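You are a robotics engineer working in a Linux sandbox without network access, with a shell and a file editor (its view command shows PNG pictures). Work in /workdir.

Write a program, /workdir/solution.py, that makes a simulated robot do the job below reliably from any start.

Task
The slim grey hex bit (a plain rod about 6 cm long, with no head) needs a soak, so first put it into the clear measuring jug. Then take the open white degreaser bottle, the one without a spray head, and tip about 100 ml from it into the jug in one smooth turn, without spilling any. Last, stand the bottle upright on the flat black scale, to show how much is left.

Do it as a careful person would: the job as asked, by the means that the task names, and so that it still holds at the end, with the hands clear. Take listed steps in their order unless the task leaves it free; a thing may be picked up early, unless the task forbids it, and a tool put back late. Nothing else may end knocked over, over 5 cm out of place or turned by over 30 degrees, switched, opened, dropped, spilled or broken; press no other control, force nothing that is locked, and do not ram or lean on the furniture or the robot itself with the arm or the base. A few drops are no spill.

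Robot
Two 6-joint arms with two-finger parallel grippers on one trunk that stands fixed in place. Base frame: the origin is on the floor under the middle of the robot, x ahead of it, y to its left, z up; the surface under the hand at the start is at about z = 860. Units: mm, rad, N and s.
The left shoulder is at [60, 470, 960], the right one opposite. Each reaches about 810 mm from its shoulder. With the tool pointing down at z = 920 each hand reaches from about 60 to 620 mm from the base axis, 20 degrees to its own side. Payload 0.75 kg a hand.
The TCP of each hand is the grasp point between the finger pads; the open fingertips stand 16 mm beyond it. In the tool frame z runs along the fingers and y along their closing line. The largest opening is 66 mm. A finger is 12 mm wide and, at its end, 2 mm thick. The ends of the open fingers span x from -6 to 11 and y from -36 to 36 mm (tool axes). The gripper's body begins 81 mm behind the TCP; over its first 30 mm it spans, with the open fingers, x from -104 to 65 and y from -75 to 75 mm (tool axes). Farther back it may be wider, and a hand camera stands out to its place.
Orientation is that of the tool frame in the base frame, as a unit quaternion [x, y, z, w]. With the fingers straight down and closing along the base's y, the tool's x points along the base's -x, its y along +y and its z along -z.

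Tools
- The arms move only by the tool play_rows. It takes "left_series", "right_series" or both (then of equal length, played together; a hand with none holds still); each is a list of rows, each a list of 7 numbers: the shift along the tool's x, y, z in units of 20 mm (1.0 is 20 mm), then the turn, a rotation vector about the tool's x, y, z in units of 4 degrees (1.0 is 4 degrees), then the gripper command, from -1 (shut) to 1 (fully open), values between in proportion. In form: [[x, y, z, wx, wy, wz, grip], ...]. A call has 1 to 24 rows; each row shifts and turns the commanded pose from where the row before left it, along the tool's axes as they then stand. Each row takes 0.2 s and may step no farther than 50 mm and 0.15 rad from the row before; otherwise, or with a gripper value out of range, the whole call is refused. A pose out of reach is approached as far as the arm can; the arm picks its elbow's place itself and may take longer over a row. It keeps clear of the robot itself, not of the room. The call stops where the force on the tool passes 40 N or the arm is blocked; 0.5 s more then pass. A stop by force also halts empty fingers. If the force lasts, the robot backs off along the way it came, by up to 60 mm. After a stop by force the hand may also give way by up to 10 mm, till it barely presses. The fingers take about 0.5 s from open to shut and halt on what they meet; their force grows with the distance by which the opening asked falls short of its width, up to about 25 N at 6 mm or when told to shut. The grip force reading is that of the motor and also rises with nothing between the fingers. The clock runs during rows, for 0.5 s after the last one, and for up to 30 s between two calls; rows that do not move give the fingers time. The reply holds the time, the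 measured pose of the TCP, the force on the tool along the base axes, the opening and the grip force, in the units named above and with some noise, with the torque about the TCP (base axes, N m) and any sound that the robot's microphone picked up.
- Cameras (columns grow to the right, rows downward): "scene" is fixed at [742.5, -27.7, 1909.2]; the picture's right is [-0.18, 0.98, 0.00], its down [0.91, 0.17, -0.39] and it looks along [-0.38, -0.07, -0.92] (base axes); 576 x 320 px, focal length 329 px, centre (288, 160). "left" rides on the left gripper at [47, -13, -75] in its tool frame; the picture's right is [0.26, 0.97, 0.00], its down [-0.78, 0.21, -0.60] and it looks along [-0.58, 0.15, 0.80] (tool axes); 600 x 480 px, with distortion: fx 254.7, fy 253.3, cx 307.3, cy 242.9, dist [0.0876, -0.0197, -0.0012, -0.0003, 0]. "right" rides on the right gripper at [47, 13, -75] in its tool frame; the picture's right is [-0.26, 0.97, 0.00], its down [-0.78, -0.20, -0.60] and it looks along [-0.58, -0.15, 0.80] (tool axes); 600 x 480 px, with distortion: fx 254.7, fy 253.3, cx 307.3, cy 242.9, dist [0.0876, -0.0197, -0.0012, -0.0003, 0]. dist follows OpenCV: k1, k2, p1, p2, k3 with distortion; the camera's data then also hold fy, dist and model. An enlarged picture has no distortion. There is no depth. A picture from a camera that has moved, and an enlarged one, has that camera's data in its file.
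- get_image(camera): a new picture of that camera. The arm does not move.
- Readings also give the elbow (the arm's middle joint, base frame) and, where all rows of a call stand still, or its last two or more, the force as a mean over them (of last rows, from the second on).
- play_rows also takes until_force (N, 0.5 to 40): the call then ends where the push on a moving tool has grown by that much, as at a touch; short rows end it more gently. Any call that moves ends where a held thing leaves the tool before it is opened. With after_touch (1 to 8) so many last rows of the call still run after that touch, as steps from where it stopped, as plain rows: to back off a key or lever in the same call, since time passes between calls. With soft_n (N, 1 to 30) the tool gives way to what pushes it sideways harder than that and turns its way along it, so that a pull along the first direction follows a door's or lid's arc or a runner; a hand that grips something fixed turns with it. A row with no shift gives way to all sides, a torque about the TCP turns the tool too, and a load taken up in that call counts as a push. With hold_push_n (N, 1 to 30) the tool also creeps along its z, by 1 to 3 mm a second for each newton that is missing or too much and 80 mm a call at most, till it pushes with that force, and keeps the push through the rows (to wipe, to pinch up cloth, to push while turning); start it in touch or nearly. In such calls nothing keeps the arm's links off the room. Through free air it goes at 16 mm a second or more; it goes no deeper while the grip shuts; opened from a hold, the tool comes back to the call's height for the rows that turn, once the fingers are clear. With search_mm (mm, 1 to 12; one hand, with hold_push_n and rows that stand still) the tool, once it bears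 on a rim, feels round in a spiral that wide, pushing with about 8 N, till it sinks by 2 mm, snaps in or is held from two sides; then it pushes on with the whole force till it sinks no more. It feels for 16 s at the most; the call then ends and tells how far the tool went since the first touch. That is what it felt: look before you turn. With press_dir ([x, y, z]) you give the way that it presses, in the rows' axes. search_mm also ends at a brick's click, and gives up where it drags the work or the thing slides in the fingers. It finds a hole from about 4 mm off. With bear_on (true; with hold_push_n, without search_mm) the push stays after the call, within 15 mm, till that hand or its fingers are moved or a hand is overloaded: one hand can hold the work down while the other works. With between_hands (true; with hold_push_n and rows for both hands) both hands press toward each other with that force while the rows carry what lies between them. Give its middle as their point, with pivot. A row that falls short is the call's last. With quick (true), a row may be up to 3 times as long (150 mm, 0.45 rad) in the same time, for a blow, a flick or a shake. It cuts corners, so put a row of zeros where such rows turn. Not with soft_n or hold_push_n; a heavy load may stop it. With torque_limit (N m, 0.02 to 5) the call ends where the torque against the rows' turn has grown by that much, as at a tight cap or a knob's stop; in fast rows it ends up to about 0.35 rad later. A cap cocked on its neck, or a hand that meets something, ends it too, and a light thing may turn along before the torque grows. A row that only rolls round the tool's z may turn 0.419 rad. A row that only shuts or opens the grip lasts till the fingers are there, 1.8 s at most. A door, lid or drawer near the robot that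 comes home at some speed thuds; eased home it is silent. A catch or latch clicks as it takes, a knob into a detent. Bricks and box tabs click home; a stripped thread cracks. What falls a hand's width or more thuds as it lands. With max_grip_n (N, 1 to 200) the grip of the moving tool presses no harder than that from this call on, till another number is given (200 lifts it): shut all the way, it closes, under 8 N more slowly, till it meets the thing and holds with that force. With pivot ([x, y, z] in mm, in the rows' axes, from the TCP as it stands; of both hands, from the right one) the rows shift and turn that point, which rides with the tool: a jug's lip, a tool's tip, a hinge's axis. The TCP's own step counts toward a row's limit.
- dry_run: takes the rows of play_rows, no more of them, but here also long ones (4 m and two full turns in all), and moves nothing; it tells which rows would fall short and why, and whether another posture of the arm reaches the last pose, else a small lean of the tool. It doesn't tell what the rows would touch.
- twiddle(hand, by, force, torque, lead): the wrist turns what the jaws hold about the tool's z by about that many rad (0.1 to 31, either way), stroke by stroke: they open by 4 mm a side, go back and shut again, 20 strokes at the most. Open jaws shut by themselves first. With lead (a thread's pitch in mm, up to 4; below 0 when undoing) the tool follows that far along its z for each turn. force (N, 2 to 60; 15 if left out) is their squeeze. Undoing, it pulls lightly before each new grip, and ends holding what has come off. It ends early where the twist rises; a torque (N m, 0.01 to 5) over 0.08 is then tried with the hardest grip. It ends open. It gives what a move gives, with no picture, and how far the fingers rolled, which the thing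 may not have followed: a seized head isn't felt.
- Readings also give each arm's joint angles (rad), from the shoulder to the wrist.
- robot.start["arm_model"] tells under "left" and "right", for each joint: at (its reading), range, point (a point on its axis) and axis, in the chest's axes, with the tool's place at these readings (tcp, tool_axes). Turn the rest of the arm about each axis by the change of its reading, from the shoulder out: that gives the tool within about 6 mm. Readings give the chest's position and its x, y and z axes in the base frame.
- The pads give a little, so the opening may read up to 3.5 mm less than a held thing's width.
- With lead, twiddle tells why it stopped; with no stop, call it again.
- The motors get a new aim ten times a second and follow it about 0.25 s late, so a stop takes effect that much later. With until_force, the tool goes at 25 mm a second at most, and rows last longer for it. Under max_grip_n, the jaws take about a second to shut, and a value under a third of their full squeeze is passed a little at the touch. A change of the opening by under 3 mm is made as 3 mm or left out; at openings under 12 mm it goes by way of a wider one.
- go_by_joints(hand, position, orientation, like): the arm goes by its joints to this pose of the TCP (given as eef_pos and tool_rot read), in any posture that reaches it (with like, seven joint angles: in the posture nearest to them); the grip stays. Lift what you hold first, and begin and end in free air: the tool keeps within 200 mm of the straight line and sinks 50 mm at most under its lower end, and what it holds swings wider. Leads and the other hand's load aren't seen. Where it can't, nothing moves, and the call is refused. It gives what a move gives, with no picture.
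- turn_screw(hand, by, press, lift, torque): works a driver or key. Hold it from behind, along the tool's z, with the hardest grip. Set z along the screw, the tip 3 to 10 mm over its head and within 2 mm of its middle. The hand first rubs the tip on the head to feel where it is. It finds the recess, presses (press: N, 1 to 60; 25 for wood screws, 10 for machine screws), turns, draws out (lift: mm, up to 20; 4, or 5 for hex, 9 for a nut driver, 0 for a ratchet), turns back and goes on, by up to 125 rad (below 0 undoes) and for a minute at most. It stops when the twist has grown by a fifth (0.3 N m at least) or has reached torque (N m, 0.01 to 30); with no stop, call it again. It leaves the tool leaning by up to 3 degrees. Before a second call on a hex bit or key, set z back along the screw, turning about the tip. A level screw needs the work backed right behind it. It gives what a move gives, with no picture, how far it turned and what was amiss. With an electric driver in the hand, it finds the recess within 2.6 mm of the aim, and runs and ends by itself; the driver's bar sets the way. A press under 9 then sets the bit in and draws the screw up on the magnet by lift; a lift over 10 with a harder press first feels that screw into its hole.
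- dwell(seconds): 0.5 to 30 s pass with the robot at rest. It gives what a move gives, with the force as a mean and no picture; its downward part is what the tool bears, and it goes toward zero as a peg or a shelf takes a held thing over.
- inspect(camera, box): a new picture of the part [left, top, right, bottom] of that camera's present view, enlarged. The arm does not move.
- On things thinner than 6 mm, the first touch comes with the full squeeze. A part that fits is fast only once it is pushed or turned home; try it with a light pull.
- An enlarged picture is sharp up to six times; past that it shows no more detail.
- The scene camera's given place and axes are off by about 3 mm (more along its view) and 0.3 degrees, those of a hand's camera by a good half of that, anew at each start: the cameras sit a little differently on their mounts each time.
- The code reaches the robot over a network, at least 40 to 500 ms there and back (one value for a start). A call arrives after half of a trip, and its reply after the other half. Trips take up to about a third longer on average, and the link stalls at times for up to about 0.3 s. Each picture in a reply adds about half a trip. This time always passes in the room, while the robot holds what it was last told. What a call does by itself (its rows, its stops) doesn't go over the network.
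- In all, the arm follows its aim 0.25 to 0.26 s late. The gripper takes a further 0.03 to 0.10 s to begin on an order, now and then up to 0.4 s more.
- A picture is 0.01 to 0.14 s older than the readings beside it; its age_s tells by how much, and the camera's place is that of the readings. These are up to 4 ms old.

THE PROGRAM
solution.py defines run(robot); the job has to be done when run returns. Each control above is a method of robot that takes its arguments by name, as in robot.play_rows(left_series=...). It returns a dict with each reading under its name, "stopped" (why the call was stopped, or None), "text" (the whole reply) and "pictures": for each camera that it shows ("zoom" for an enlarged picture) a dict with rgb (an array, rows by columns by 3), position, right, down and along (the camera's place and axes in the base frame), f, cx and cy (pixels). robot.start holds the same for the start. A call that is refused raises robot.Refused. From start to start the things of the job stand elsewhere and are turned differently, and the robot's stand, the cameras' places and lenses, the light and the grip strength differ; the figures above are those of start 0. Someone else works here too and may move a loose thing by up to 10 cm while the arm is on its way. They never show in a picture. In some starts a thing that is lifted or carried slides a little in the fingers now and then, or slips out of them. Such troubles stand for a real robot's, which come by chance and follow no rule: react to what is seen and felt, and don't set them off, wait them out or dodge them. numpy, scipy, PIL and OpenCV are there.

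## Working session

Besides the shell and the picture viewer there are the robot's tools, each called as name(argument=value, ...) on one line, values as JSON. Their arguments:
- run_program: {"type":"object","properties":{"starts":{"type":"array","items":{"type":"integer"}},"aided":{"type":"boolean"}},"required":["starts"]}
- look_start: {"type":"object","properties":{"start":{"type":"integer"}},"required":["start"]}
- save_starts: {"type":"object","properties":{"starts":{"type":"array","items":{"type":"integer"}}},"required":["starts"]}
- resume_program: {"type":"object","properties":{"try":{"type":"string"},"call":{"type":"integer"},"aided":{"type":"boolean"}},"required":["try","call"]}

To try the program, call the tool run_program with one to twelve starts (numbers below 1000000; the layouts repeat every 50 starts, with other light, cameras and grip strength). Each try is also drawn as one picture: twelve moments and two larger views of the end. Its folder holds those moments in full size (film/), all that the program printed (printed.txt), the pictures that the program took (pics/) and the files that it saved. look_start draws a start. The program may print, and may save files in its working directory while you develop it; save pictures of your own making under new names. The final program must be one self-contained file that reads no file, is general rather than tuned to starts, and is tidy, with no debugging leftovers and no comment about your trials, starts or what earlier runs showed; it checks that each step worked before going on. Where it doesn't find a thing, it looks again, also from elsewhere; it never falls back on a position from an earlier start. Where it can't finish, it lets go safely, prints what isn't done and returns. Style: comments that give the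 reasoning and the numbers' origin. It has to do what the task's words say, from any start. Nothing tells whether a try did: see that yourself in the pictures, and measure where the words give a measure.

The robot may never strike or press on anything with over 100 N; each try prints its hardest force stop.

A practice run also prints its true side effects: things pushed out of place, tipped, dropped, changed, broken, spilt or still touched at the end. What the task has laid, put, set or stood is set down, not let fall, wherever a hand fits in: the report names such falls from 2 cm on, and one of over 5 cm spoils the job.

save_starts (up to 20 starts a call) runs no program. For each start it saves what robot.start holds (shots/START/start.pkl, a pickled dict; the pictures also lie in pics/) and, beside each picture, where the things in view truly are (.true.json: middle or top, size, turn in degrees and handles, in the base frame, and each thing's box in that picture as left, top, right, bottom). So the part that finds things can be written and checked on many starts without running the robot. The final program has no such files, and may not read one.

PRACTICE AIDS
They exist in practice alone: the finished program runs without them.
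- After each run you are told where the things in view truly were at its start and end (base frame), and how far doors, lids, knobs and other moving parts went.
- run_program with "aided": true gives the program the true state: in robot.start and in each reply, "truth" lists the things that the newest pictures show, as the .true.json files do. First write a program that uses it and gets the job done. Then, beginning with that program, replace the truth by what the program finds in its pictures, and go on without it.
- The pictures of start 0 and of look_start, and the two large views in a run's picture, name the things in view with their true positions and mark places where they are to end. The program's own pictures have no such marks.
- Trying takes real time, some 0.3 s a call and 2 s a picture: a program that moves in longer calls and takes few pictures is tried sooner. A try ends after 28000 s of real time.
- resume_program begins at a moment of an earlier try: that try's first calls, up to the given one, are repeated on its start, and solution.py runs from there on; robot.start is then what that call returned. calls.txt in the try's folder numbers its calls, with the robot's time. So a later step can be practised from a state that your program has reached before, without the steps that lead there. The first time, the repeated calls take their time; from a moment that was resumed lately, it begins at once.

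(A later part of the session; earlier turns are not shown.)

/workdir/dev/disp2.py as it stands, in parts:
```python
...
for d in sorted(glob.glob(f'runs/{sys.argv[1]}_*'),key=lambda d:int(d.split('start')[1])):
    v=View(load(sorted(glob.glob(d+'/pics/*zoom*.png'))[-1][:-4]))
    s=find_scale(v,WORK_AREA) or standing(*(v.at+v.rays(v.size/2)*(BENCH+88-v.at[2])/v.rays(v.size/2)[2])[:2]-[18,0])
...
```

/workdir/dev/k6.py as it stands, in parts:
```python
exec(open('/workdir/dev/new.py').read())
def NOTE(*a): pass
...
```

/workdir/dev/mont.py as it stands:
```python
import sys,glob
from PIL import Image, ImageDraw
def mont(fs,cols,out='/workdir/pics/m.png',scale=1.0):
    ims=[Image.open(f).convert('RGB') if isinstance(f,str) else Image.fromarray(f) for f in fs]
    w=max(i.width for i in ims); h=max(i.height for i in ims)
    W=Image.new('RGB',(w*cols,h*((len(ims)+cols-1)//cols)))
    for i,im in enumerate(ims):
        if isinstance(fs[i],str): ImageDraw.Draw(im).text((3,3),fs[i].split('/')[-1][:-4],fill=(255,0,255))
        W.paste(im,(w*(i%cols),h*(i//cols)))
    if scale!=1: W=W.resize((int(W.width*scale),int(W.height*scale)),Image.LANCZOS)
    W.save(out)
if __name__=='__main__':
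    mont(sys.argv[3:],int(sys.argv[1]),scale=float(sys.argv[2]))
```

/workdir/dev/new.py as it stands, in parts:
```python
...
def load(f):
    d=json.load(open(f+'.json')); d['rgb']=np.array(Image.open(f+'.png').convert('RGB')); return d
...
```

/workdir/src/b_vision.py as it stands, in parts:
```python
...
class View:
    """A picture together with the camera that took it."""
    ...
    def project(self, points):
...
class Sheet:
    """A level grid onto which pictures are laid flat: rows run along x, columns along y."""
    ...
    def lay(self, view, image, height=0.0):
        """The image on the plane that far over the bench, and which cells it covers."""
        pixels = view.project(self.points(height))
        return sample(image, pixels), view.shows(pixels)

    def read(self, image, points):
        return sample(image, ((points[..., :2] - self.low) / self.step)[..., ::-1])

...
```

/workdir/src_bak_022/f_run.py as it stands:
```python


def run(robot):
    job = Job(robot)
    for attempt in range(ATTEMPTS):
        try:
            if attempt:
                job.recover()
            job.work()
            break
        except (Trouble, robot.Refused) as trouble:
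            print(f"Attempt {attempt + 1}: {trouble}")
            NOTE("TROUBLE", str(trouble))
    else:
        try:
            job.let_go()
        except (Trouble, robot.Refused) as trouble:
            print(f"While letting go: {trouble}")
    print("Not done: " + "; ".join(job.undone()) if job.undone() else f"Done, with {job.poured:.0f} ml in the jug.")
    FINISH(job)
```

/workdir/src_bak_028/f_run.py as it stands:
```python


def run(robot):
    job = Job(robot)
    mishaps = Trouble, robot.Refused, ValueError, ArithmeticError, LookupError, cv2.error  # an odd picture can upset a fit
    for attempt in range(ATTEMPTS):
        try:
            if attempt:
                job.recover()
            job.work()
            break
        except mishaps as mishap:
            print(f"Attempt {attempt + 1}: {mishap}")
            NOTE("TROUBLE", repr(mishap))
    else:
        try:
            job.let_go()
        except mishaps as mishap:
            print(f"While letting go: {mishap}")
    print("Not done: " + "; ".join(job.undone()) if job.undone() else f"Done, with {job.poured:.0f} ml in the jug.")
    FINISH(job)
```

View /workdir/pics/m.png

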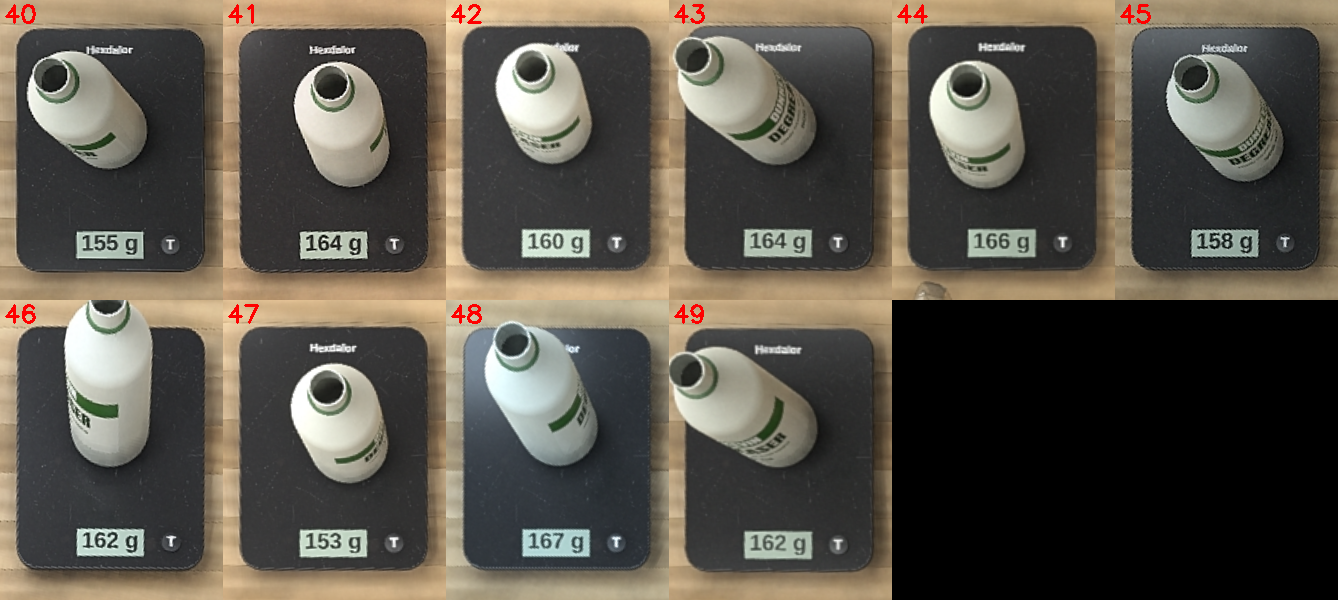

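View /workdir/runs/035_start40/film.png

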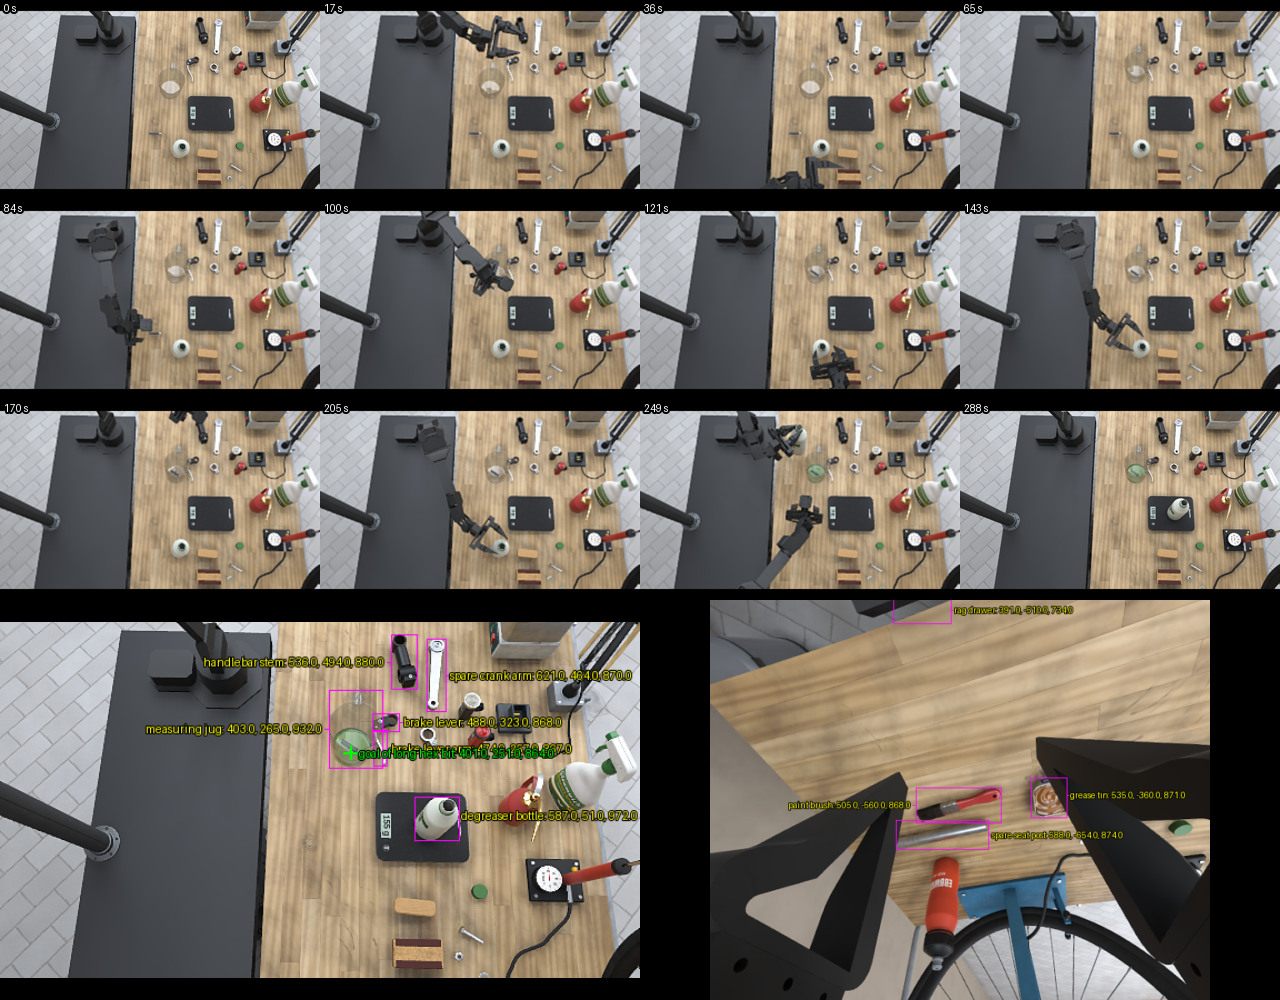

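```bash
cd /workdir && ls runs/035_start42 runs/035_start42/film && ls runs/035_start42/pics | grep png | tail -30 && for s in 40 41 42 43 44 45 46 47 48 49; do echo "--$s"; cat runs/035_start$s/printed.txt; grep -ci "left the tool\|thud" runs/035_start$s/calls.txt; done; tail -30 runs/035_start42/calls.txt | cut -c1-170
```

```text
runs/035_start42:
calls.txt
film
film.png
pics
printed.txt
solution.py

runs/035_start42/film:
00_0s.png
01_25s.png
02_39s.png
03_64s.png
04_81s.png
05_95s.png
06_113s.png
07_131s.png
08_157s.png
09_187s.png
10_213s.png
11_250s.png
086_zoom.png
090_left.png
091_zoom.png
095_left.png
096_zoom.png
104_left.png
105_zoom.png
107_zoom.png
111_left.png
112_zoom.png
114_zoom.png
118_right.png
120_zoom.png
121_zoom.png
122_zoom.png
123_zoom.png
124_zoom.png
125_zoom.png
127_left.png
128_zoom.png
131_zoom.png
133_zoom.png
134_zoom.png
136_zoom.png
139_zoom.png
142_zoom.png
145_left.png
146_zoom.png
147_zoom.png
159_zoom.png
--40
Attempt 1: the jug is no longer where it was
Attempt 2: the left hand was stopped: stopped in row 9 (left hand): the held thing left the tool; the commanded pose is now the measured one
Done, with about 98 ml in the jug.
0
--41
Done, with about 110 ml in the jug.
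0
--42
Done, with about 94 ml in the jug.
0
--43
Done, with about 110 ml in the jug.
0
--44
Done, with about 107 ml in the jug.
0
--45
Done, with about 96 ml in the jug.
0
--46
Done, with about 91 ml in the jug.
0
--47
Done, with about 98 ml in the jug.
0
--48
Done, with about 103 ml in the jug.
0
--49
Done, with about 108 ml in the jug.
0
103 195.0 s dwell
104 195.3 s get_image
105 196.4 s inspect
106 198.2 s play_rows
107 198.6 s inspect
108 204.3 s play_rows
109 204.7 s inspect
110 205.2 s inspect
111 207.0 s play_rows
112 207.4 s inspect
113 213.1 s play_rows
114 213.5 s inspect
115 219.0 s play_rows
116 220.2 s play_rows
117 220.6 s inspect
118 225.7 s play_rows
119 226.1 s get_image
120 227.5 s inspect
121 228.1 s inspect
122 230.2 s play_rows
123 231.4 s play_rows
124 232.6 s play_rows
125 233.7 s play_rows
126 236.2 s play_rows
127 237.3 s play_rows
128 239.2 s play_rows
129 241.1 s play_rows
130 243.8 s play_rows
131 249.5 s play_rows
132 249.8 s inspect
```

```bash
cd /workdir && cat src/f_run.py && cat dev/new.py
```

```text
def run(robot):
    job = Job(robot)
    # An odd picture can upset a fit, and that too is a reason to look again rather than to give up.
    mishaps = Trouble, robot.Refused, ValueError, ArithmeticError, LookupError, cv2.error
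    for attempt in range(ATTEMPTS):
        try:
            if attempt:
                job.recover()
            job.work()
            break
        except mishaps as mishap:
            print(f"Attempt {attempt + 1}: {mishap}")
            NOTE("TROUBLE", repr(mishap))
        if sum(arm.knocks for arm in job.arms) >= KNOCKS:
            break
    if undone := job.undone():
        try:
            job.let_go()
        except mishaps as mishap:
            print(f"While letting go: {mishap}")
    print("Not done: " + "; ".join(undone) if undone else f"Done, with about {job.poured:.0f} ml in the jug.")
    FINISH(job)
import sys,pickle,glob,json; sys.path.insert(0,'/workdir/dev')
for f in sorted(glob.glob('/workdir/src/[a-e]_*.py')): exec(compile(open(f).read(),f,'exec'))
from PIL import Image
from mont import mont; from plot import plot
np.set_printoptions(precision=2,suppress=True,linewidth=170)
def load(f):
    d=json.load(open(f+'.json')); d['rgb']=np.array(Image.open(f+'.png').convert('RGB')); return d
def tr(T,name): return [t for t in T if t['name']==name][0]
def draw(view,pose,outline,k=1,col=(255,0,0),im=None):
    im=cv2.resize(view.rgb,None,fx=k,fy=k,interpolation=cv2.INTER_CUBIC) if im is None else im
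    for u in view.project(place(pose,outline((view.at-pose.at)@pose.axes)[0])):
        if np.abs(u).max()<5000: cv2.circle(im,tuple(np.round(((u+.5)*k-.5)*8).astype(int)),8,col,-1,8,3)
    return im
def NOTE(*a): print('   ',*[np.round(x,2) if not isinstance(x,str) else x for x in a])
def LEAD(*a): pass
def TRUTH(*a): pass
def DUMP(*a): pass
def FINISH(*a): pass
def mk(d):
    v=View.__new__(View); v.__dict__.update(d); return v
def CHECK(*a): pass
def FORCE(*a): pass
def LOOK(*a): pass
```

```bash
cd /workdir && cat > dev/jugs.py <<'EOF'
exec(open('/workdir/dev/new.py').read())
def NOTE(*a): pass
J={40:(401,251),41:(321,127),42:(262,173),43:(311,163),44:(433,125),45:(375,186),46:(250,145),47:(358,141),48:(362,61),49:(304,217)}
ims=[]
for s,(x,y) in J.items():
    d=f'runs/035_start{s}'
    best=None
    for f in sorted(glob.glob(d+'/pics/*zoom*.png')):
        v=View(load(f[:-4]))
        if v.at[2]<1700: continue
        u=v.project(np.array([[x,y,866.]]))[0]
        if (u>40).all() and (u<v.size-40).all(): best=(f,v)
    f,v=best
    sheet=Sheet(np.array([x-70,y-70.]),np.array([x+70,y+70.]),.55)
    im=np.ascontiguousarray(sheet.lay(v,v.rgb,8)[0][::-1,::-1]); cv2.putText(im,f"{s} {f.split('/')[-1][:3]}",(4,22),0,.7,(255,0,0),2); ims.append(im)
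    print(s,f,len(glob.glob(d+'/pics/*.png')))
mont(ims,5,scale=1)
EOF
python3 dev/jugs.py
```

```text
40 runs/035_start40/pics/219_zoom.png 98
41 runs/035_start41/pics/158_zoom.png 65
42 runs/035_start42/pics/142_zoom.png 63
43 runs/035_start43/pics/213_zoom.png 110
44 runs/035_start44/pics/196_zoom.png 81
45 runs/035_start45/pics/169_zoom.png 76
46 runs/035_start46/pics/148_zoom.png 71
47 runs/035_start47/pics/160_zoom.png 64
48 runs/035_start48/pics/171_zoom.png 76
49 runs/035_start49/pics/189_zoom.png 78
```

View /workdir/pics/m.png

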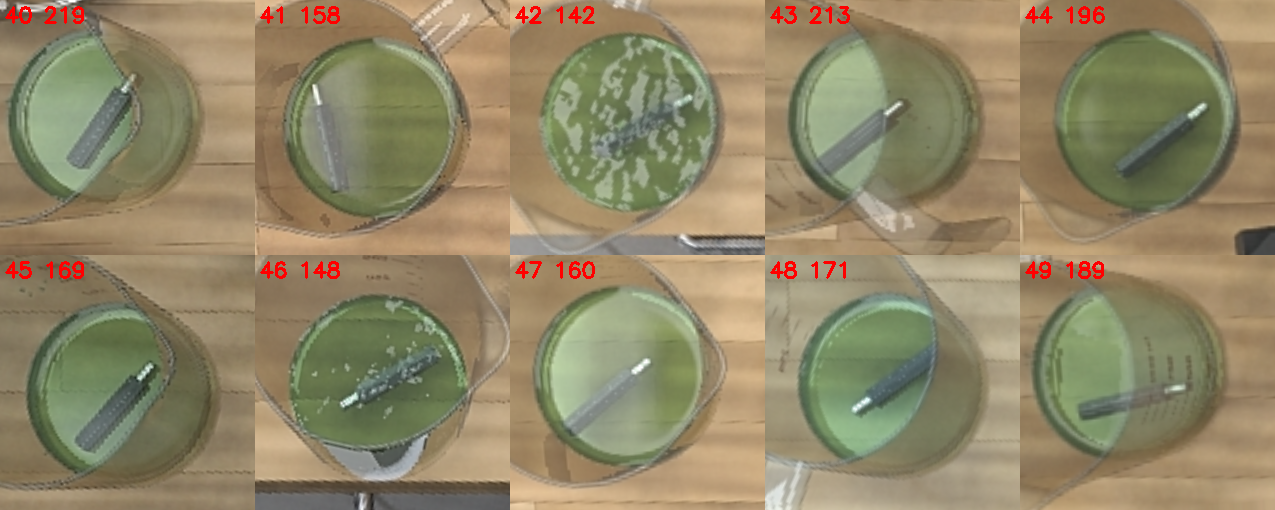

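View /workdir/runs/035_start43/film.png

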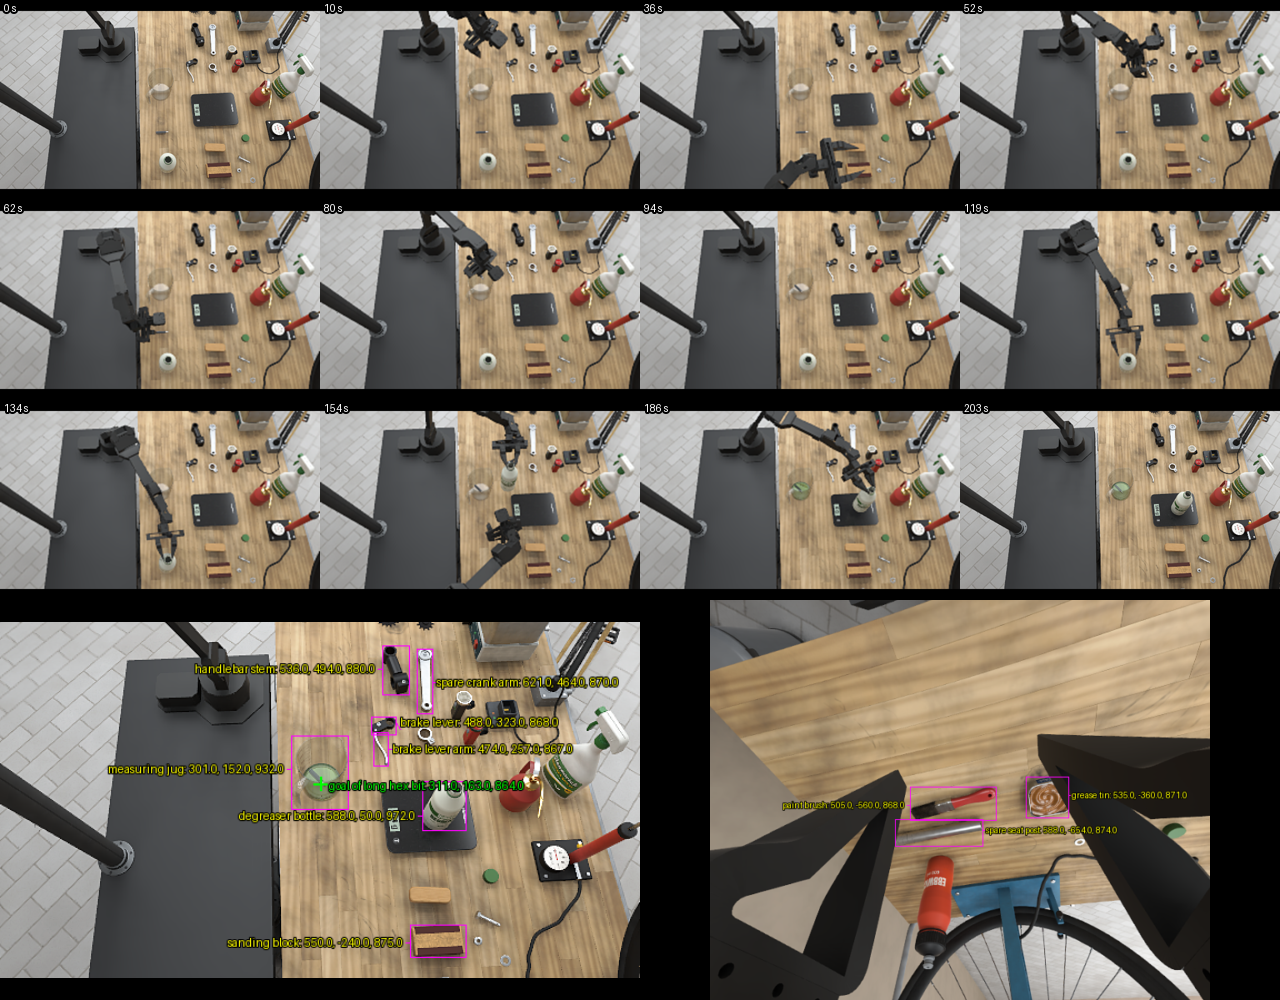

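View /workdir/runs/035_start44/film.png

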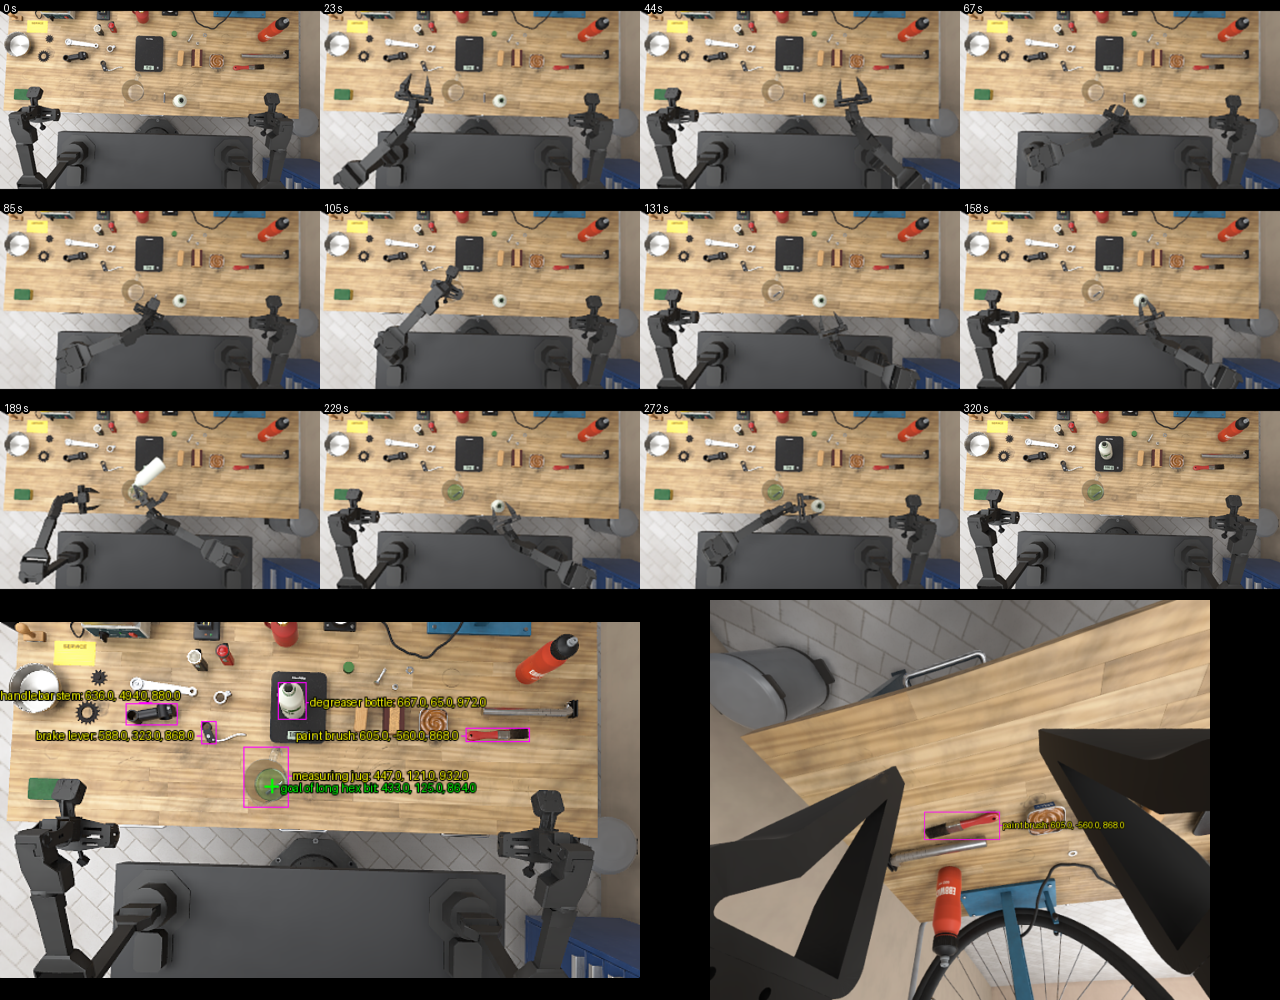

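```bash
cd /workdir && cat src/e_job.py
```

```text
# -------------------------------------------------------------------------------------- the job

OUTLINES = {"jug": jug_outline, "bottle": bottle_outline}
WANTED, TOLERANCE = 100.0, 25.0  # ml
LAST_FLOW = 12.0  # ml/s as the jug gets its share: slow enough to time, and a degree less still leaves a stream
CUT_OFF = 0.3  # s for which the stream runs on after the order to turn back has arrived
SAG = np.radians(0.6)  # by which the soft wrist falls short of a tilt, with the bottle held out
MENISCUS = 10.0  # ml by which a pool at rest reads too high, as its edge climbs up to 2.5 mm up the wall
ATTEMPTS = 15  # each slip and each moved thing costs one
KNOCKS = 3  # if the hands meet something unforeseen this often, trying on would only do harm


def free_of_fingers(view, arm):
    points = finger_points(arm.gap)
    points = points[points[:, 2] > -45]  # the part in front of the hand's camera
    return uncovered(view, *(place(arm.pose, points[points[:, 1] * side > 0]) for side in (1, -1)))


def camera_error(view, arm):
    """How far a hand's camera sits from its given place, by where the fingers show in it; or None."""
    fits = [fit_edges(view, lambda eye: finger_outline(arm.gap), shifted(arm.pose, arm.pose.axes @ [x, y, 0]),
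                      (2, 2, 2, 0, 0, 0), reach=2) for x, y in itertools.product((0, -2, 2), repeat=2)]
    fingers, share = max(fits, key=lambda fit: fit[1])
    NOTE("mount", (arm.pose.at - fingers.at) @ fingers.axes, share)
    return (arm.pose.at - fingers.at) @ fingers.axes if share > 0.6 else None


class Job:
    def __init__(self, robot):
        self.robot = robot
        self.arms = [Arm(robot, "left"), Arm(robot, "right")]
        self.scene = View(robot.start["pictures"]["scene"])
        self.map = None
        self.things = {}  # where each thing last stood
        self.last_miss = np.zeros(3)  # where a hand last looked for one of them in vain
        self.holding = None  # the name of the thing that a hand holds now
        self.grip = None  # and the grip on it
        self.hold = None  # for the bottle, the kind of grip as well
        self.bit_was_over = None  # the jug's pose, once the bit has been held over its mouth
        self.bit_is_in = False
        self.first_fill = self.fill = None  # ml in the bottle at the outset and now, if known
        self.regrips = 0
        self.poured = 0.0  # ml in the jug
        self.bottle_was_set_on_pan = self.bottle_is_weighed = False

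    def work(self):
        """Does whatever is still to do, from a fresh look at the bench."""
        self.survey()
        for arm in self.arms:
            self.calibrate(arm)
        if not self.bit_is_in:
            self.put_bit_in_jug()
        if self.poured < WANTED - TOLERANCE and self.fill is None:
            # After a pour that seemed short, the bottle's own level decides whether to add more.
            self.fill = self.measure_fill()
            self.first_fill = self.first_fill or self.fill
            self.poured = max(self.first_fill - self.fill, 0)
        if self.poured < WANTED - TOLERANCE:
            self.pour()
        self.stand_bottle_on_scale()

    def undone(self):
        steps = {"the bit is not in the jug": self.bit_is_in,
                 f"the jug holds about {self.poured:.0f} ml": abs(self.poured - WANTED) <= TOLERANCE,
                 "the bottle is not on the scale": self.bottle_is_weighed}
        return [words for words, done in steps.items() if not done]

    # ---- looking

    def zoom(self, camera, box):
        return self.robot.inspect(camera=camera, box=box)["pictures"]["zoom"]

    def scene_zoom(self, point, radius):
        return View(self.zoom("scene", self.scene.box_round(point, radius)))

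    def hand_zoom(self, arm, view, point, radius):
        return arm.view(self.zoom(arm.side, view.box_round(point, radius)))

    def look(self, arm):
        """A picture from a hand, which also corrects where the hand is believed to be."""
        picture = self.robot.get_image(camera=arm.side)["pictures"][arm.side]
        if arm.mount is None:
            arm.mount = camera_error(arm.view(picture), arm)
        view = arm.view(picture)
        found = self.map.locate(view, 0.4 if arm.sightings else 1.0)
        NOTE("look", arm.side, *((found[0], np.degrees(turn_of(found[1]))) if found else ("NOT LOCATED",)))
        LOOK(self, arm, view, found)
        if found is not None:
            shift, rotation = found
            pose = arm.pose
            arm.sighted_at(Pose(view.at + shift + rotation @ (pose.at - view.at), rotation @ pose.axes))
        return arm.view(picture)

    def overview(self):
        """The work area through the scene camera's zoom, with the arms out of the way."""
        for arm in self.arms:
            self.park(arm)
        whole = View(self.robot.get_image(camera="scene")["pictures"]["scene"])
        wanted, size = whole.project(Sheet(*WORK_AREA, 30).points()), whole.size // 3 + [10, 6]
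        corners = itertools.product(*(np.linspace(0, end, 3).astype(int) for end in whole.size - size))
        return stitch(whole, [View(self.zoom("scene", [*map(int, corner), *map(int, corner + size)]))
                              for corner in corners
                              if np.all((wanted > corner) & (wanted < corner + size), -1).sum() > 5])

    def survey(self):
        """Maps the bench and finds the things on it."""
        overview = self.overview()
        self.map = BenchMap(overview)
        if missing := self.seek(["jug", "scale", "bottle"], overview, WORK_AREA):
            raise Trouble("could not find the " + " or the ".join(missing))
        if not self.bit_is_in and self.holding != "bit":
            self.seek_bit(overview)

    def seek_bit(self, overview):
        """Finds out whether the bit is in the jug, and if not, where it lies."""
        jug = self.things["jug"]
        if self.bit_was_over is None:
            found = not self.seek(["bit"], overview, WORK_AREA)
            if not (found or holds_bit(overview, jug)):
                raise Trouble("could not find the bit")
        else:  # it can only be in the jug or, had that been moved just then, on the bench right there
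            found = not (holds_bit(overview, jug) or self.seek(["bit"], overview, area_round(self.bit_was_over, 100)))
        self.bit_is_in = not found or norm(self.things["bit"].at - jug.at) < JUG_BASE

    def seek(self, names, overview, area):
        """The hands look for what the scene camera misses. Returns the names of what is still missing."""
        missing = self.find_all(names, overview, area)
        for heading, arm in itertools.product((0.75, 1.15, 0.4), self.arms):
            if missing:
                missing = self.find_all(missing, self.look_from_above(arm, heading), area)
                self.park(arm)
        return missing

    def find(self, name, view, area):
        if name == "bottle":
            return find_bottle(view, area, self.things.get("scale"))
        return {"bit": find_bit, "jug": find_jug, "scale": find_scale}[name](view, area)

    def find_all(self, names, view, area):
        """Notes the named things that the view shows, and returns the other names."""
        missing = []
        for name in names:
            pose = self.find(name, view, area)
            if pose is None:
                missing.append(name)
            else:
                self.things[name] = pose
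        return missing

    def look_from_above(self, arm, heading, posture=LOOKING_DOWN):
        """A look at the bench from above everything on it, turned inward by the heading."""
        self.travel(arm, (posture + [heading, 0, 0, 0, 0, 0]) * (MIRROR if arm.side == "left" else 1))
        return self.look(arm)

    def calibrate(self, arm):
        """Before a hand goes near anything. It takes two unlike postures to tell the joints' errors
        from the shoulder's; for the second the tool is level, as it is for the bottle."""
        for heading, posture in itertools.product((0.8, 1.1, 0.55), (LOOKING_DOWN, LOOKING_AHEAD)):
            if len(arm.sightings) < 2:
                self.look_from_above(arm, heading, posture)
        self.park(arm)
        if len(arm.sightings) < 2:
            raise Trouble(f"the {arm.side} hand's camera does not recognise the bench")

    def still_there(self, name, view, free=None):
        """Whether the view shows the thing; it is trouble if it shows it in a new place."""
        known = self.things[name]
        CHECK(name, view, known)
        if name == "bit":
            seen = find_bit(view, area_round(known, 60), least=0.45)  # in its old place, less proof will do
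        else:
            seen = known if shows_in_place(view, known, OUTLINES[name], free) else None
        seen = seen or self.find(name, view, area_round(known, 170))
        if seen is not None and norm((seen.at - known.at)[:2]) > 10:
            self.things[name] = seen
            raise Trouble(f"the {name} is no longer where it was")
        return seen is not None

    def seen_from_above(self, name):
        return self.still_there(name, self.scene_zoom(self.things[name].at + 70 * UP, 200))

    def check_tall_things(self, but=None):
        for name in OUTLINES:
            if name not in (but, self.holding):
                self.seen_from_above(name)

    def require(self, name, seen):
        """No hand closes in on a thing unseen, unless it was missed there before and the survey
        found it in that very place: then the hand merely hides it."""
        if not seen:
            before, self.last_miss = self.last_miss, self.things[name].at
            if norm(self.last_miss - before) > 5:
                raise Trouble(f"the {name} is not to be seen")

    def confirm(self, name, arm):
        """The hand's last look before it closes in on a thing; that and the tall things must be unmoved."""
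        view = self.look(arm)
        self.check_tall_things(but=name)
        self.require(name, self.still_there(name, view, free_of_fingers(view, arm)) or self.seen_from_above(name))
        return view

    # ---- moving

    def other(self, arm):
        return self.arms[1 - self.arms.index(arm)]

    def obstacles(self, arm, but=()):
        """All that an arm has to avoid while the other is parked, but the named things and the one in hand."""
        found = [balls_obstacle(*arm_balls(self.other(arm), PARKED, finger_points(FULL_GAP)))]
        for name, shape in (("jug", jug_obstacle), ("bottle", bottle_obstacle), ("scale", far_side_obstacle)):
            if name in self.things and name not in but and name != self.holding:
                found.append(shape(self.things[name]))
        return found

    def plan(self, search):
        """What a search finds; if it finds nothing, it is repeated with ever less room to spare."""
        for caution in (1.0, 0.6, 0.3, 0.1):
            for arm in self.arms:
                arm.caution = caution
            if (found := search()) is not None:
                NOTE("caution", caution)
                return found
        return None

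    def load(self, arm):
        """Points on the fingers and on what they hold, in tool axes."""
        if self.holding is None or self.grip.arm is not arm:
            return finger_points(arm.gap)
        return {"bit": bit_load, "bottle": bottle_load}[self.holding](self.grip.held)

    def travel(self, arm, goal):
        """A free move. A hand that has not yet been located stays over all that can stand here."""
        arm.back_out()
        other = self.other(arm)
        obstacles = [balls_obstacle(*arm_balls(other, other.joints, self.load(other))), *self.obstacles(arm)[1:],
                     floor_obstacle(CLUTTER - 20 if arm.sightings else BOTTLE_HEIGHT)]
        path = free_way(arm, arm.joints, goal, self.load(arm), obstacles)
        if path is None:
            raise Trouble(f"the {arm.side} arm finds no free way")
        # On the way down among the tall things, a look while none of them can have been moved into reach.
        halt = np.argmax(norm(arm.tool(path).at - arm.tool(goal).at) < 130)
        if halt > 5 and clearance(arm, goal, self.load(arm), [floor_obstacle(BOTTLE_HEIGHT)]) < 0:
            arm.follow(path[:halt + 1], 30)
            self.check_tall_things()
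            path = path[halt:]
        arm.follow(path, 30)

    def park(self, arm):
        if np.abs(PARKED - arm.joints).max() > 0.15:
            self.travel(arm, PARKED)

    def recover(self):
        """After trouble: finds out what is still held, stands the bottle down and frees the hands."""
        if self.holding:
            self.grip.arm.grip(0)
            if not HELD_GAPS[self.holding][0] < self.grip.arm.gap < HELD_GAPS[self.holding][1]:
                self.holding = None
        if self.holding == "bottle":
            self.park(self.other(self.grip.arm))
            self.stand_bottle_aside(self.held_pose().at)
        for arm in self.arms:
            if self.holding and self.grip.arm is arm:
                arm.back_out()
            else:
                arm.grip(min(arm.gap + 12, FULL_GAP))
                arm.back_out()
                arm.grip(FULL_GAP)

    def let_go(self):
        """The end of a job that could not be finished: nothing stays in the hands."""
        self.recover()
        if self.holding == "bit":
            self.put_bit_back()
        for arm in self.arms:
            self.park(arm)

    def check_held(self):
        low, high = HELD_GAPS[self.holding]
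        if not low < self.grip.arm.gap < high:
            lost, self.holding = self.holding, None
            raise Trouble(f"the {lost} is not in the fingers")

    # ---- the bit

    def into_jug(self, grip):
        return way_into_jug(grip, self.things["jug"], self.obstacles(grip.arm, but=["jug"]))

    def put_bit_in_jug(self):
        self.bit_was_over = None
        path = self.take_bit() if self.holding is None else self.plan(lambda: self.into_jug(self.grip))
        if path is None:
            self.put_bit_back()
            raise Trouble("the hand that has the bit no longer reaches into the jug")
        arm, jug = self.grip.arm, self.things["jug"]
        self.travel(arm, path[0])
        self.confirm("jug", arm)
        arm.way_out = arm.tool(path[0])
        arm.line_to(arm.way_out, within=3)
        self.check_held()
        self.bit_was_over = jug
        arm.line_to(arm.tool(path[-1]), step=10)
        self.check_held()
        arm.grip(22)
        self.holding = None
        arm.back_out()
        arm.grip(FULL_GAP)
        self.park(arm)
        self.bit_is_in = holds_bit(self.scene_zoom(jug.at, 200), jug)
        if not self.bit_is_in:
            raise Trouble("the bit is not to be seen in the jug")

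    def bit_way(self):
        """The best grip on the bit that has a way into the jug, and that way; or None."""
        options = [option for arm in self.arms for option in bit_grips(arm, self.things["bit"], self.obstacles(arm))]
        for _, grip in sorted(options, key=lambda option: -option[0]):
< truncated lines 318-393 >
...here(usable, 2 * np.minimum(room, 65) - norm(points - near), -np.inf)
        return [points[cell] for cell in sheet.peaks(merit, 60, 30) if usable[cell]]

    def trips_to(self, goals):
        """One trip to one of the goals, or else two with a change of hold on a free spot; or None."""
        starts = self.starts()
        if trip := self.trip(starts, goals):
            return [trip]
        for spot in self.free_spots(np.mean([self.things[name].at for name in ("jug", "bottle")], 0)):
            stands = self.stands(spot, self.holds())
            if (onward := self.trip(stands, goals)) and (trip := self.trip(starts, stands)):
                return [trip, onward]
        return None

    def bring_bottle(self, goals):
        """Carries the bottle to one of the goals that a function lists, and gives that one."""
        trips = self.plan(lambda: self.trips_to(goals()))
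        if trips is None:
            raise Trouble("no way is found for the bottle")
        for trip in trips[:-1]:
            self.make(trip)
            self.set_down(trip.goal.pose)
        self.make(trips[-1])
        return trips[-1].goal

    def stand_bottle_aside(self, near):
        holds = [self.hold] if self.holding else self.holds()
        goals = lambda: [goal for spot in self.free_spots(near) for goal in self.stands(spot, holds)]
        self.set_down(self.bring_bottle(goals).pose)

    def make(self, trip):
        if self.holding is None:
            self.take_bottle(trip.goal.hold, trip.start)
        arm = self.grip.arm
        self.move_bottle(Pose(trip.route.at[0], trip.route.axes[0]))
        self.check_tall_things()
        arm.follow(arm.solve(tool_for(trip.route, self.grip.held)), 14)
        self.check_bottle_held()

    def measure_bottle(self, arm, view, guess):
        """The bottle's pose, tilt included, as a hand's camera sees it."""
        close, fits = self.hand_zoom(arm, view, guess.at + 150 * guess.axes[:, 2], 55), []
        for slide in (0, 5, 10):  # down through the fingers
            bottle, share = shifted(guess, -slide * guess.axes[:, 2]), 0.0
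            for picture, reach in ((view, 6), (close, 2.5)):
                bottle, share = fit_edges(picture, bottle_outline, bottle, (5, 5, 5, 0.05, 0.05, 0), reach,
                                          hinge=FLANGE_HEIGHT, free=free_of_fingers(picture, arm))
            fits.append((bottle, share))
            if share > 0.85 or self.holding != "bottle":
                break
        bottle, share = max(fits, key=lambda fit: fit[1])
        NOTE("bottle fit", bottle.at + 179 * bottle.axes[:, 2] - guess.at - 179 * guess.axes[:, 2], np.degrees(bottle.axes[:2, 2]), [f[1] for f in fits])
        if share < 0.6:
            raise Trouble(f"the bottle is not where the {arm.side} hand expects it")
        return bottle

    def take_bottle(self, hold, bottle):
        arm, held = hold.arm, neck_hold(hold)
        NOTE("take bottle", arm.side, np.degrees(swing_of(arm, bottle)), hold.pitch, bottle.at)
        outside = drawn_back(tool_for(bottle, held))
        self.park(self.other(arm))
        self.travel(arm, arm.solve(outside))
        self.confirm("bottle", arm)
        arm.way_out = outside
        # Each look from nearer corrects the last; the pads have only 1.5 mm to spare up and down.
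        for back, within in ((45, 3), (20, 1.5), (0, 1.0)):
            arm.line_to(drawn_back(tool_for(bottle, held), back), step=10, within=within)
            arm.ease()
            seen = self.measure_bottle(arm, self.look(arm), bottle)
            bottle = shifted(bottle, seen.at - bottle.at + NECK_GRIP_HEIGHT * (seen.axes[:, 2] - UP))
        for _ in range(3):
            miss = tool_for(bottle, held).at - arm.pose.at
            NOTE("neck miss", miss)
            if abs(miss[2]) < 0.9 and norm(miss) < 1.8:
                break
            arm.line_to(tool_for(bottle, held), within=0.8)
            arm.ease()
        arm.grip(2 * NECK_RADIUS + 12)  # shutting in two steps lets the pads meet the neck slowly
        arm.grip(0)
        NOTE("neck gap", arm.gap, arm.reading("grasp_force"))
        self.grip, self.hold, self.holding = Grip(arm, None, held), hold, "bottle"
        self.check_held()
        arm.way_out = None
        self.move_bottle(shifted(bottle, 14 * UP), within=5)
        self.check_bottle_held()
        if self.neck_in_tool()[0] < NECK_IN_TOOL[0] - 6:  # less than 9 mm of the neck is left between the pads
            self.set_down(bottle)
            raise Trouble("the bottle has slid in the fingers")

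    def neck_in_tool(self):
        return place(self.grip.held, NECK_GRIP_HEIGHT * UP[None])[0]

    def held_pose(self):
        tool = self.grip.arm.pose
        return Pose(tool.at + tool.axes @ self.grip.held.at, tool.axes @ self.grip.held.axes)

    def move_bottle(self, pose, **options):
        self.grip.arm.line_to(tool_for(pose, self.grip.held), **{"step": 10, **options})

    def check_bottle_held(self):
        """Sees how the bottle hangs in the fingers now."""
        self.check_held()
        arm = self.grip.arm
        view = self.look(arm)
        self.grip = self.grip._replace(held=relative(self.measure_bottle(arm, view, self.held_pose()), arm.pose))
        NOTE("held", relative(arm.pose, self.held_pose()).at, self.held_pose().at, arm.gap)
        TRUTH(self, "held")

    def set_down(self, bottle):
        """Lowers the bottle into that pose, lets go and draws the hand back."""
        arm = self.grip.arm
        if bottle.at[2] > BENCH:
            self.check_scale_under_hand()
        self.move_bottle(shifted(bottle, 16 * UP), within=2.5)
        # The soft joints turn a few mm too low into a light push. The foot is down when it stays behind.
        for depth in (6, 11, 16):
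            self.move_bottle(shifted(bottle, -depth * UP), step=4, pressing=True)
            NOTE("down", depth, self.held_pose().at - bottle.at, arm.reading("force"))
            if self.held_pose().at[2] > bottle.at[2] - depth + 3.5:
                break
        TRUTH(self, "down")
        arm.ease()
        arm.grip(2 * NECK_RADIUS + 8)
        self.things["bottle"], self.holding = bottle, None
        arm.way_out = shifted(drawn_back(arm.pose), 12 * UP)
        arm.grip(FULL_GAP)
        arm.back_out()

    # ---- the pour

    def measure_fill(self):
        """Looks in through the mouth. The steeper look shows the wall up to 105 mm, the flatter one above."""
        bottle = self.things["bottle"]
        mouth = bottle.at + BOTTLE_HEIGHT * UP
        for arm, (aside, height) in itertools.product(sorted(self.arms, key=lambda arm: norm(arm.shoulder - mouth)),
                                                      ((40, 125), (52, 105))):
            eyes = mouth + aside * level(np.arange(6) * np.pi / 3) + height * UP
            for joints in viewpoints(arm, eyes, mouth, self.obstacles(arm))[:1]:
                self.park(self.other(arm))
                self.travel(arm, joints)
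                view = self.confirm("bottle", arm)
                seen = self.measure_bottle(arm, view, bottle)
                fill = read_fill(self.hand_zoom(arm, view, mouth, 20), seen)
                DUMP("fill", self, seen)
                if fill is not None:
                    return fill
        raise Trouble("the degreaser's level is not to be seen in the bottle")

    def pour_goals(self):
        """Where a pour can begin that the other hand can watch. Best are those with a level tool; then
        those from which the same hold goes on to the scale, with room to spare and a short way."""
        jug, options = self.things["jug"], []
        posts = {arm: watch_posts(arm, jug, self.obstacles(arm, but=["bottle"])) for arm in self.arms}
        pan_goals = self.pan_goals()
        for hold in self.holds():
            arm, watcher = hold.arm, self.other(hold.arm)
            for gap, pour, path in pours(hold, jug, self.obstacles(arm, but=["bottle"])):
                sweep = balls_obstacle(*arm_balls(arm, path[::2], bottle_load(neck_hold(hold))))
                goal = Goal(hold, pouring(pour, 0.0), pour, post_for(pour, sweep, watcher, posts[watcher]))
                if goal.post is not None:
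                    cost = norm(goal.pose.at - self.things["bottle"].at) / 40 - min(gap, 20)
                    options.append(((hold.pitch, self.trip([goal], pan_goals) is None, cost), goal))
        return [goal for _, goal in sorted(options, key=lambda option: option[0])]

    def pour(self):
        hold, start, pour, post = self.bring_bottle(self.pour_goals)
        watcher = self.other(hold.arm)
        NOTE("pour", hold.arm.side, np.degrees(pour.heading), pour.side, self.fill)
        self.travel(watcher, post)
        watcher.ease()
        view = self.look(watcher)
        free = free_of_fingers(view, watcher)
        jug, _ = fit_edges(view, jug_outline, pour.jug, (3, 3, 3, 0.01, 0.01, 0.02), hinge=70, free=free)
        NOTE("watch", view.at - jug.at, jug.at - pour.jug.at, _)
        box = view.box_round(jug.at + 15 * UP, 62)
        gauge = lambda: read_jug(watcher.view(self.zoom(watcher.side, box)), jug)
        period = self.time_of(gauge)
        DUMP("empty", self, jug, view)
        self.check_grip_for_pouring()
        self.move_bottle(start, within=3)
        self.require("jug", self.seen_from_above("jug") or shows_in_place(view, pour.jug, jug_outline, free))
        self.tip(pour, gauge, period)
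        self.park(watcher)
        if self.poured < WANTED - TOLERANCE:
            raise Trouble("too little has run into the jug")

    def check_grip_for_pouring(self):
        """Off the flat of the pads the neck would roll, and a pad beyond the lip would catch the
        stream. Each fresh grip makes it likelier that the measure is off, so it is allowed more."""
        self.check_bottle_held()
        up, _, out = self.neck_in_tool()
        NOTE("neck off", up - NECK_IN_TOOL[0], out, self.grip.arm.gap)
        if max(NECK_IN_TOOL[0] - 2.6 - up, PAD_FLAT[0] - out, out - PAD_FLAT[1]) > 0.6 * self.regrips:
            self.regrips += 1
            raise Trouble("the bottle has slid in the fingers")

    def turn_bottle(self, pour, tilts):
        """Turns the bottle through the tilts, one a row, and gives the tilt that it truly comes to."""
        arm = self.grip.arm
        arm.step_through(arm.solve(tool_for(pouring(pour, tilts), self.grip.held)))
        NOTE("tilt", np.degrees(tilts[-1]), np.degrees(tilt_of(self.held_pose())),
             place(self.held_pose(), BOTTLE_HEIGHT * UP[None])[0] - place(pouring(pour, tilts[-1]), BOTTLE_HEIGHT * UP[None])[0])
        return tilt_of(self.held_pose())

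    def time_of(self, look):
        """How long a look takes. Only moves tell the time: a dwell lasts 0.5 s more than is asked,
        and its round trip is two thirds of a picture's."""
        start = self.robot.dwell(seconds=0.5)["t"]
        for _ in range(6):
            look()
        return (self.robot.dwell(seconds=0.5)["t"] - start - 1) / (6 + 2 / 3)

    def tip(self, pour, gauge, lag):
        """One turn of the bottle up to the tilt that its fill calls for, and back when the jug has its
        share. The stream is reckoned up to the moment at which the next order will reach the robot."""
        stream, self.fill = Stream(self.fill, self.poured), None
        rest = 0.25 + 2 / 3 * lag  # after the hand has come to a stand: the call's end, and a round trip
        try:
            tilt = self.turn_bottle(pour, (stream.tilt_for(WANTED, LAST_FLOW) + SAG) * TIP_SHARES)
            stream.run(tilt * np.r_[0, TIP_SHARES], 0.2 * len(TIP_SHARES))
            stream.run([tilt], rest)
            for _ in range(int(20 / lag)):
                self.poured, flow = stream.estimate()
                due = (WANTED - self.poured) / max(flow, 2) - CUT_OFF
                NOTE("estimate", self.poured, flow, due, lag)
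                if due < lag:
                    time.sleep(max(due, 0))
                    break
                if due > 2.7 and tilt < STEEPEST - 0.02:  # the stream would thin out and break: the turn goes on
                    before, tilt = tilt, self.turn_bottle(pour, tilt + np.array([0.005, 0.01, 0.015]))
                    stream.run([before, before, tilt, tilt], 0.85 + rest)
                stream.note(reading := gauge())
                stream.run([tilt], lag)
                NOTE("volume", reading)
                DUMP("pour", self)
                TRUTH(self, "tipped")
        finally:
            self.turn_bottle(pour, tilt_of(self.held_pose()) * BACK_SHARES)
        self.poured = max(gauge() - MENISCUS, 0)
        NOTE("poured", self.poured)
        DUMP("pour", self)

    # ---- the scale

    def pan(self):
        scale = self.things["scale"]
        return scale.at + PAN_AHEAD * scale.axes[:, 0] * np.sign(scale.axes[0, 0]) + SCALE_TOP * UP

    def pan_goals(self):
        """The pan's middle; at the end of an arm's reach 20 mm nearer, or at need 30."""
        goals = []
        for hold in self.holds():
            back = (hold.arm.shoulder - self.pan()) * [1, 1, 0]
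            nearer = np.clip(norm(back) - 680, 0, 32 - 12 * hold.arm.caution)
            goals += self.stands(self.pan() + nearer * unit(back), [hold])
        return goals

    def check_scale_under_hand(self):
        """Hand and bottle hide part of the scale, but had it been moved, wood would show in its place."""
        scale = self.things["scale"]
        view, sheet = self.scene_zoom(scale.at, 200), Sheet(*area_round(scale, 190), 1)
        rgb, valid = sheet.lay(view, view.rgb, SCALE_TOP)
        bottle = place(self.held_pose(), BOTTLE_SKIN)  # its white flank takes on the wood's colour
        valid &= sheet.lay(view, uncovered(view, bottle), SCALE_TOP)[0] > 0.9
        inside = np.all(np.abs((sheet.points() - scale.at) @ scale.axes)[..., :2] < SCALE_HALF - 5, -1)
        bared = (wood_mask(rgb, valid, wood_tone(view)) & inside).sum()
        NOTE("scale bared", bared)
        if bared > 600:  # mm2: a shift of about a centimetre
            raise Trouble("the scale is no longer where it was")

    def stands_on_pan(self, bottle):
        """The pan is 140 mm square or more, so within 38 mm of its middle all of the foot is on it."""
        return bottle is not None and np.all(np.abs((bottle.at - self.pan()) @ self.things["scale"].axes) < [38, 38, 9])

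    def stand_bottle_on_scale(self):
        if not (self.bottle_was_set_on_pan and self.stands_on_pan(self.things["bottle"])):
            self.set_down(self.bring_bottle(self.pan_goals).pose)
            self.bottle_was_set_on_pan = True
            self.park(self.grip.arm)
        view = self.scene_zoom(self.pan() + 70 * UP, 200)
        if not self.stands_on_pan(self.find("bottle", view, area_round(self.things["scale"], 200))):
            raise Trouble("the bottle is not to be seen on the scale")
        self.bottle_is_weighed = True
```

```bash
cd /workdir && md5sum solution.py runs/035_start4*/solution.py | awk '{print $1}' | sort | uniq -c; grep -nE "NOTE|TRUTH|DUMP|FINISH|CHECK\(|LOOK\(|truth|open\(|pickle|imwrite|\.save|start [0-9]|trial|earlier run" solution.py; grep -n "print(" solution.py; awk '$2>138 && $2<175' runs/035_start40/calls.txt; python3 - <<'EOF'
import glob,json
for f in sorted(glob.glob('/workdir/runs/035_start40/pics/*_left.json')):
    d=json.load(open(f)); print(f.split('/')[-1],[round(x) for x in d['position']])
EOF
```

```text
     11 1ca62cd95214819a35d44a100e9ea1e5
2005:            print(f"Attempt {attempt + 1}: {mishap}")
2012:            print(f"While letting go: {mishap}")
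2013:    print("Not done: " + "; ".join(undone) if undone else f"Done, with about {job.poured:.0f} ml in the jug.")
81 140.0 s play_rows
82 140.8 s play_rows
83 140.8 s get_image
84 141.2 s inspect
85 143.1 s play_rows
86 143.8 s play_rows
87 143.9 s get_image
88 144.3 s inspect
89 145.9 s play_rows
90 146.7 s play_rows
91 147.5 s play_rows
92 147.6 s get_image
93 147.9 s inspect
94 149.5 s play_rows
95 151.1 s play_rows
96 152.5 s play_rows
97 153.8 s play_rows
98 153.9 s get_image
99 154.2 s inspect
100 157.5 s play_rows
101 158.9 s play_rows
102 160.4 s play_rows
103 162.2 s play_rows
104 163.6 s play_rows
105 164.9 s play_rows
106 170.3 s play_rows
107 172.7 s play_rows
108 172.8 s get_image
109 172.9 s inspect
110 172.9 s inspect
111 173.0 s inspect
112 173.1 s inspect
113 173.2 s inspect
114 173.3 s inspect
000_left.json [253, 458, 1234]
010_left.json [271, 233, 1252]
014_left.json [398, 248, 1292]
052_left.json [177, -58, 983]
073_left.json [353, 267, 1146]
098_left.json [304, -13, 1078]
102_left.json [328, -31, 1081]
107_left.json [350, -42, 1079]
112_left.json [367, -54, 1080]
119_left.json [366, -55, 1093]
144_left.json [300, -15, 1076]
149_left.json [327, -30, 1081]
156_left.json [348, -41, 1080]
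163_left.json [367, -52, 1081]
175_left.json [365, -54, 1094]
182_left.json [244, 321, 1145]
198_left.json [245, 320, 1146]
224_left.json [516, 94, 1139]
```

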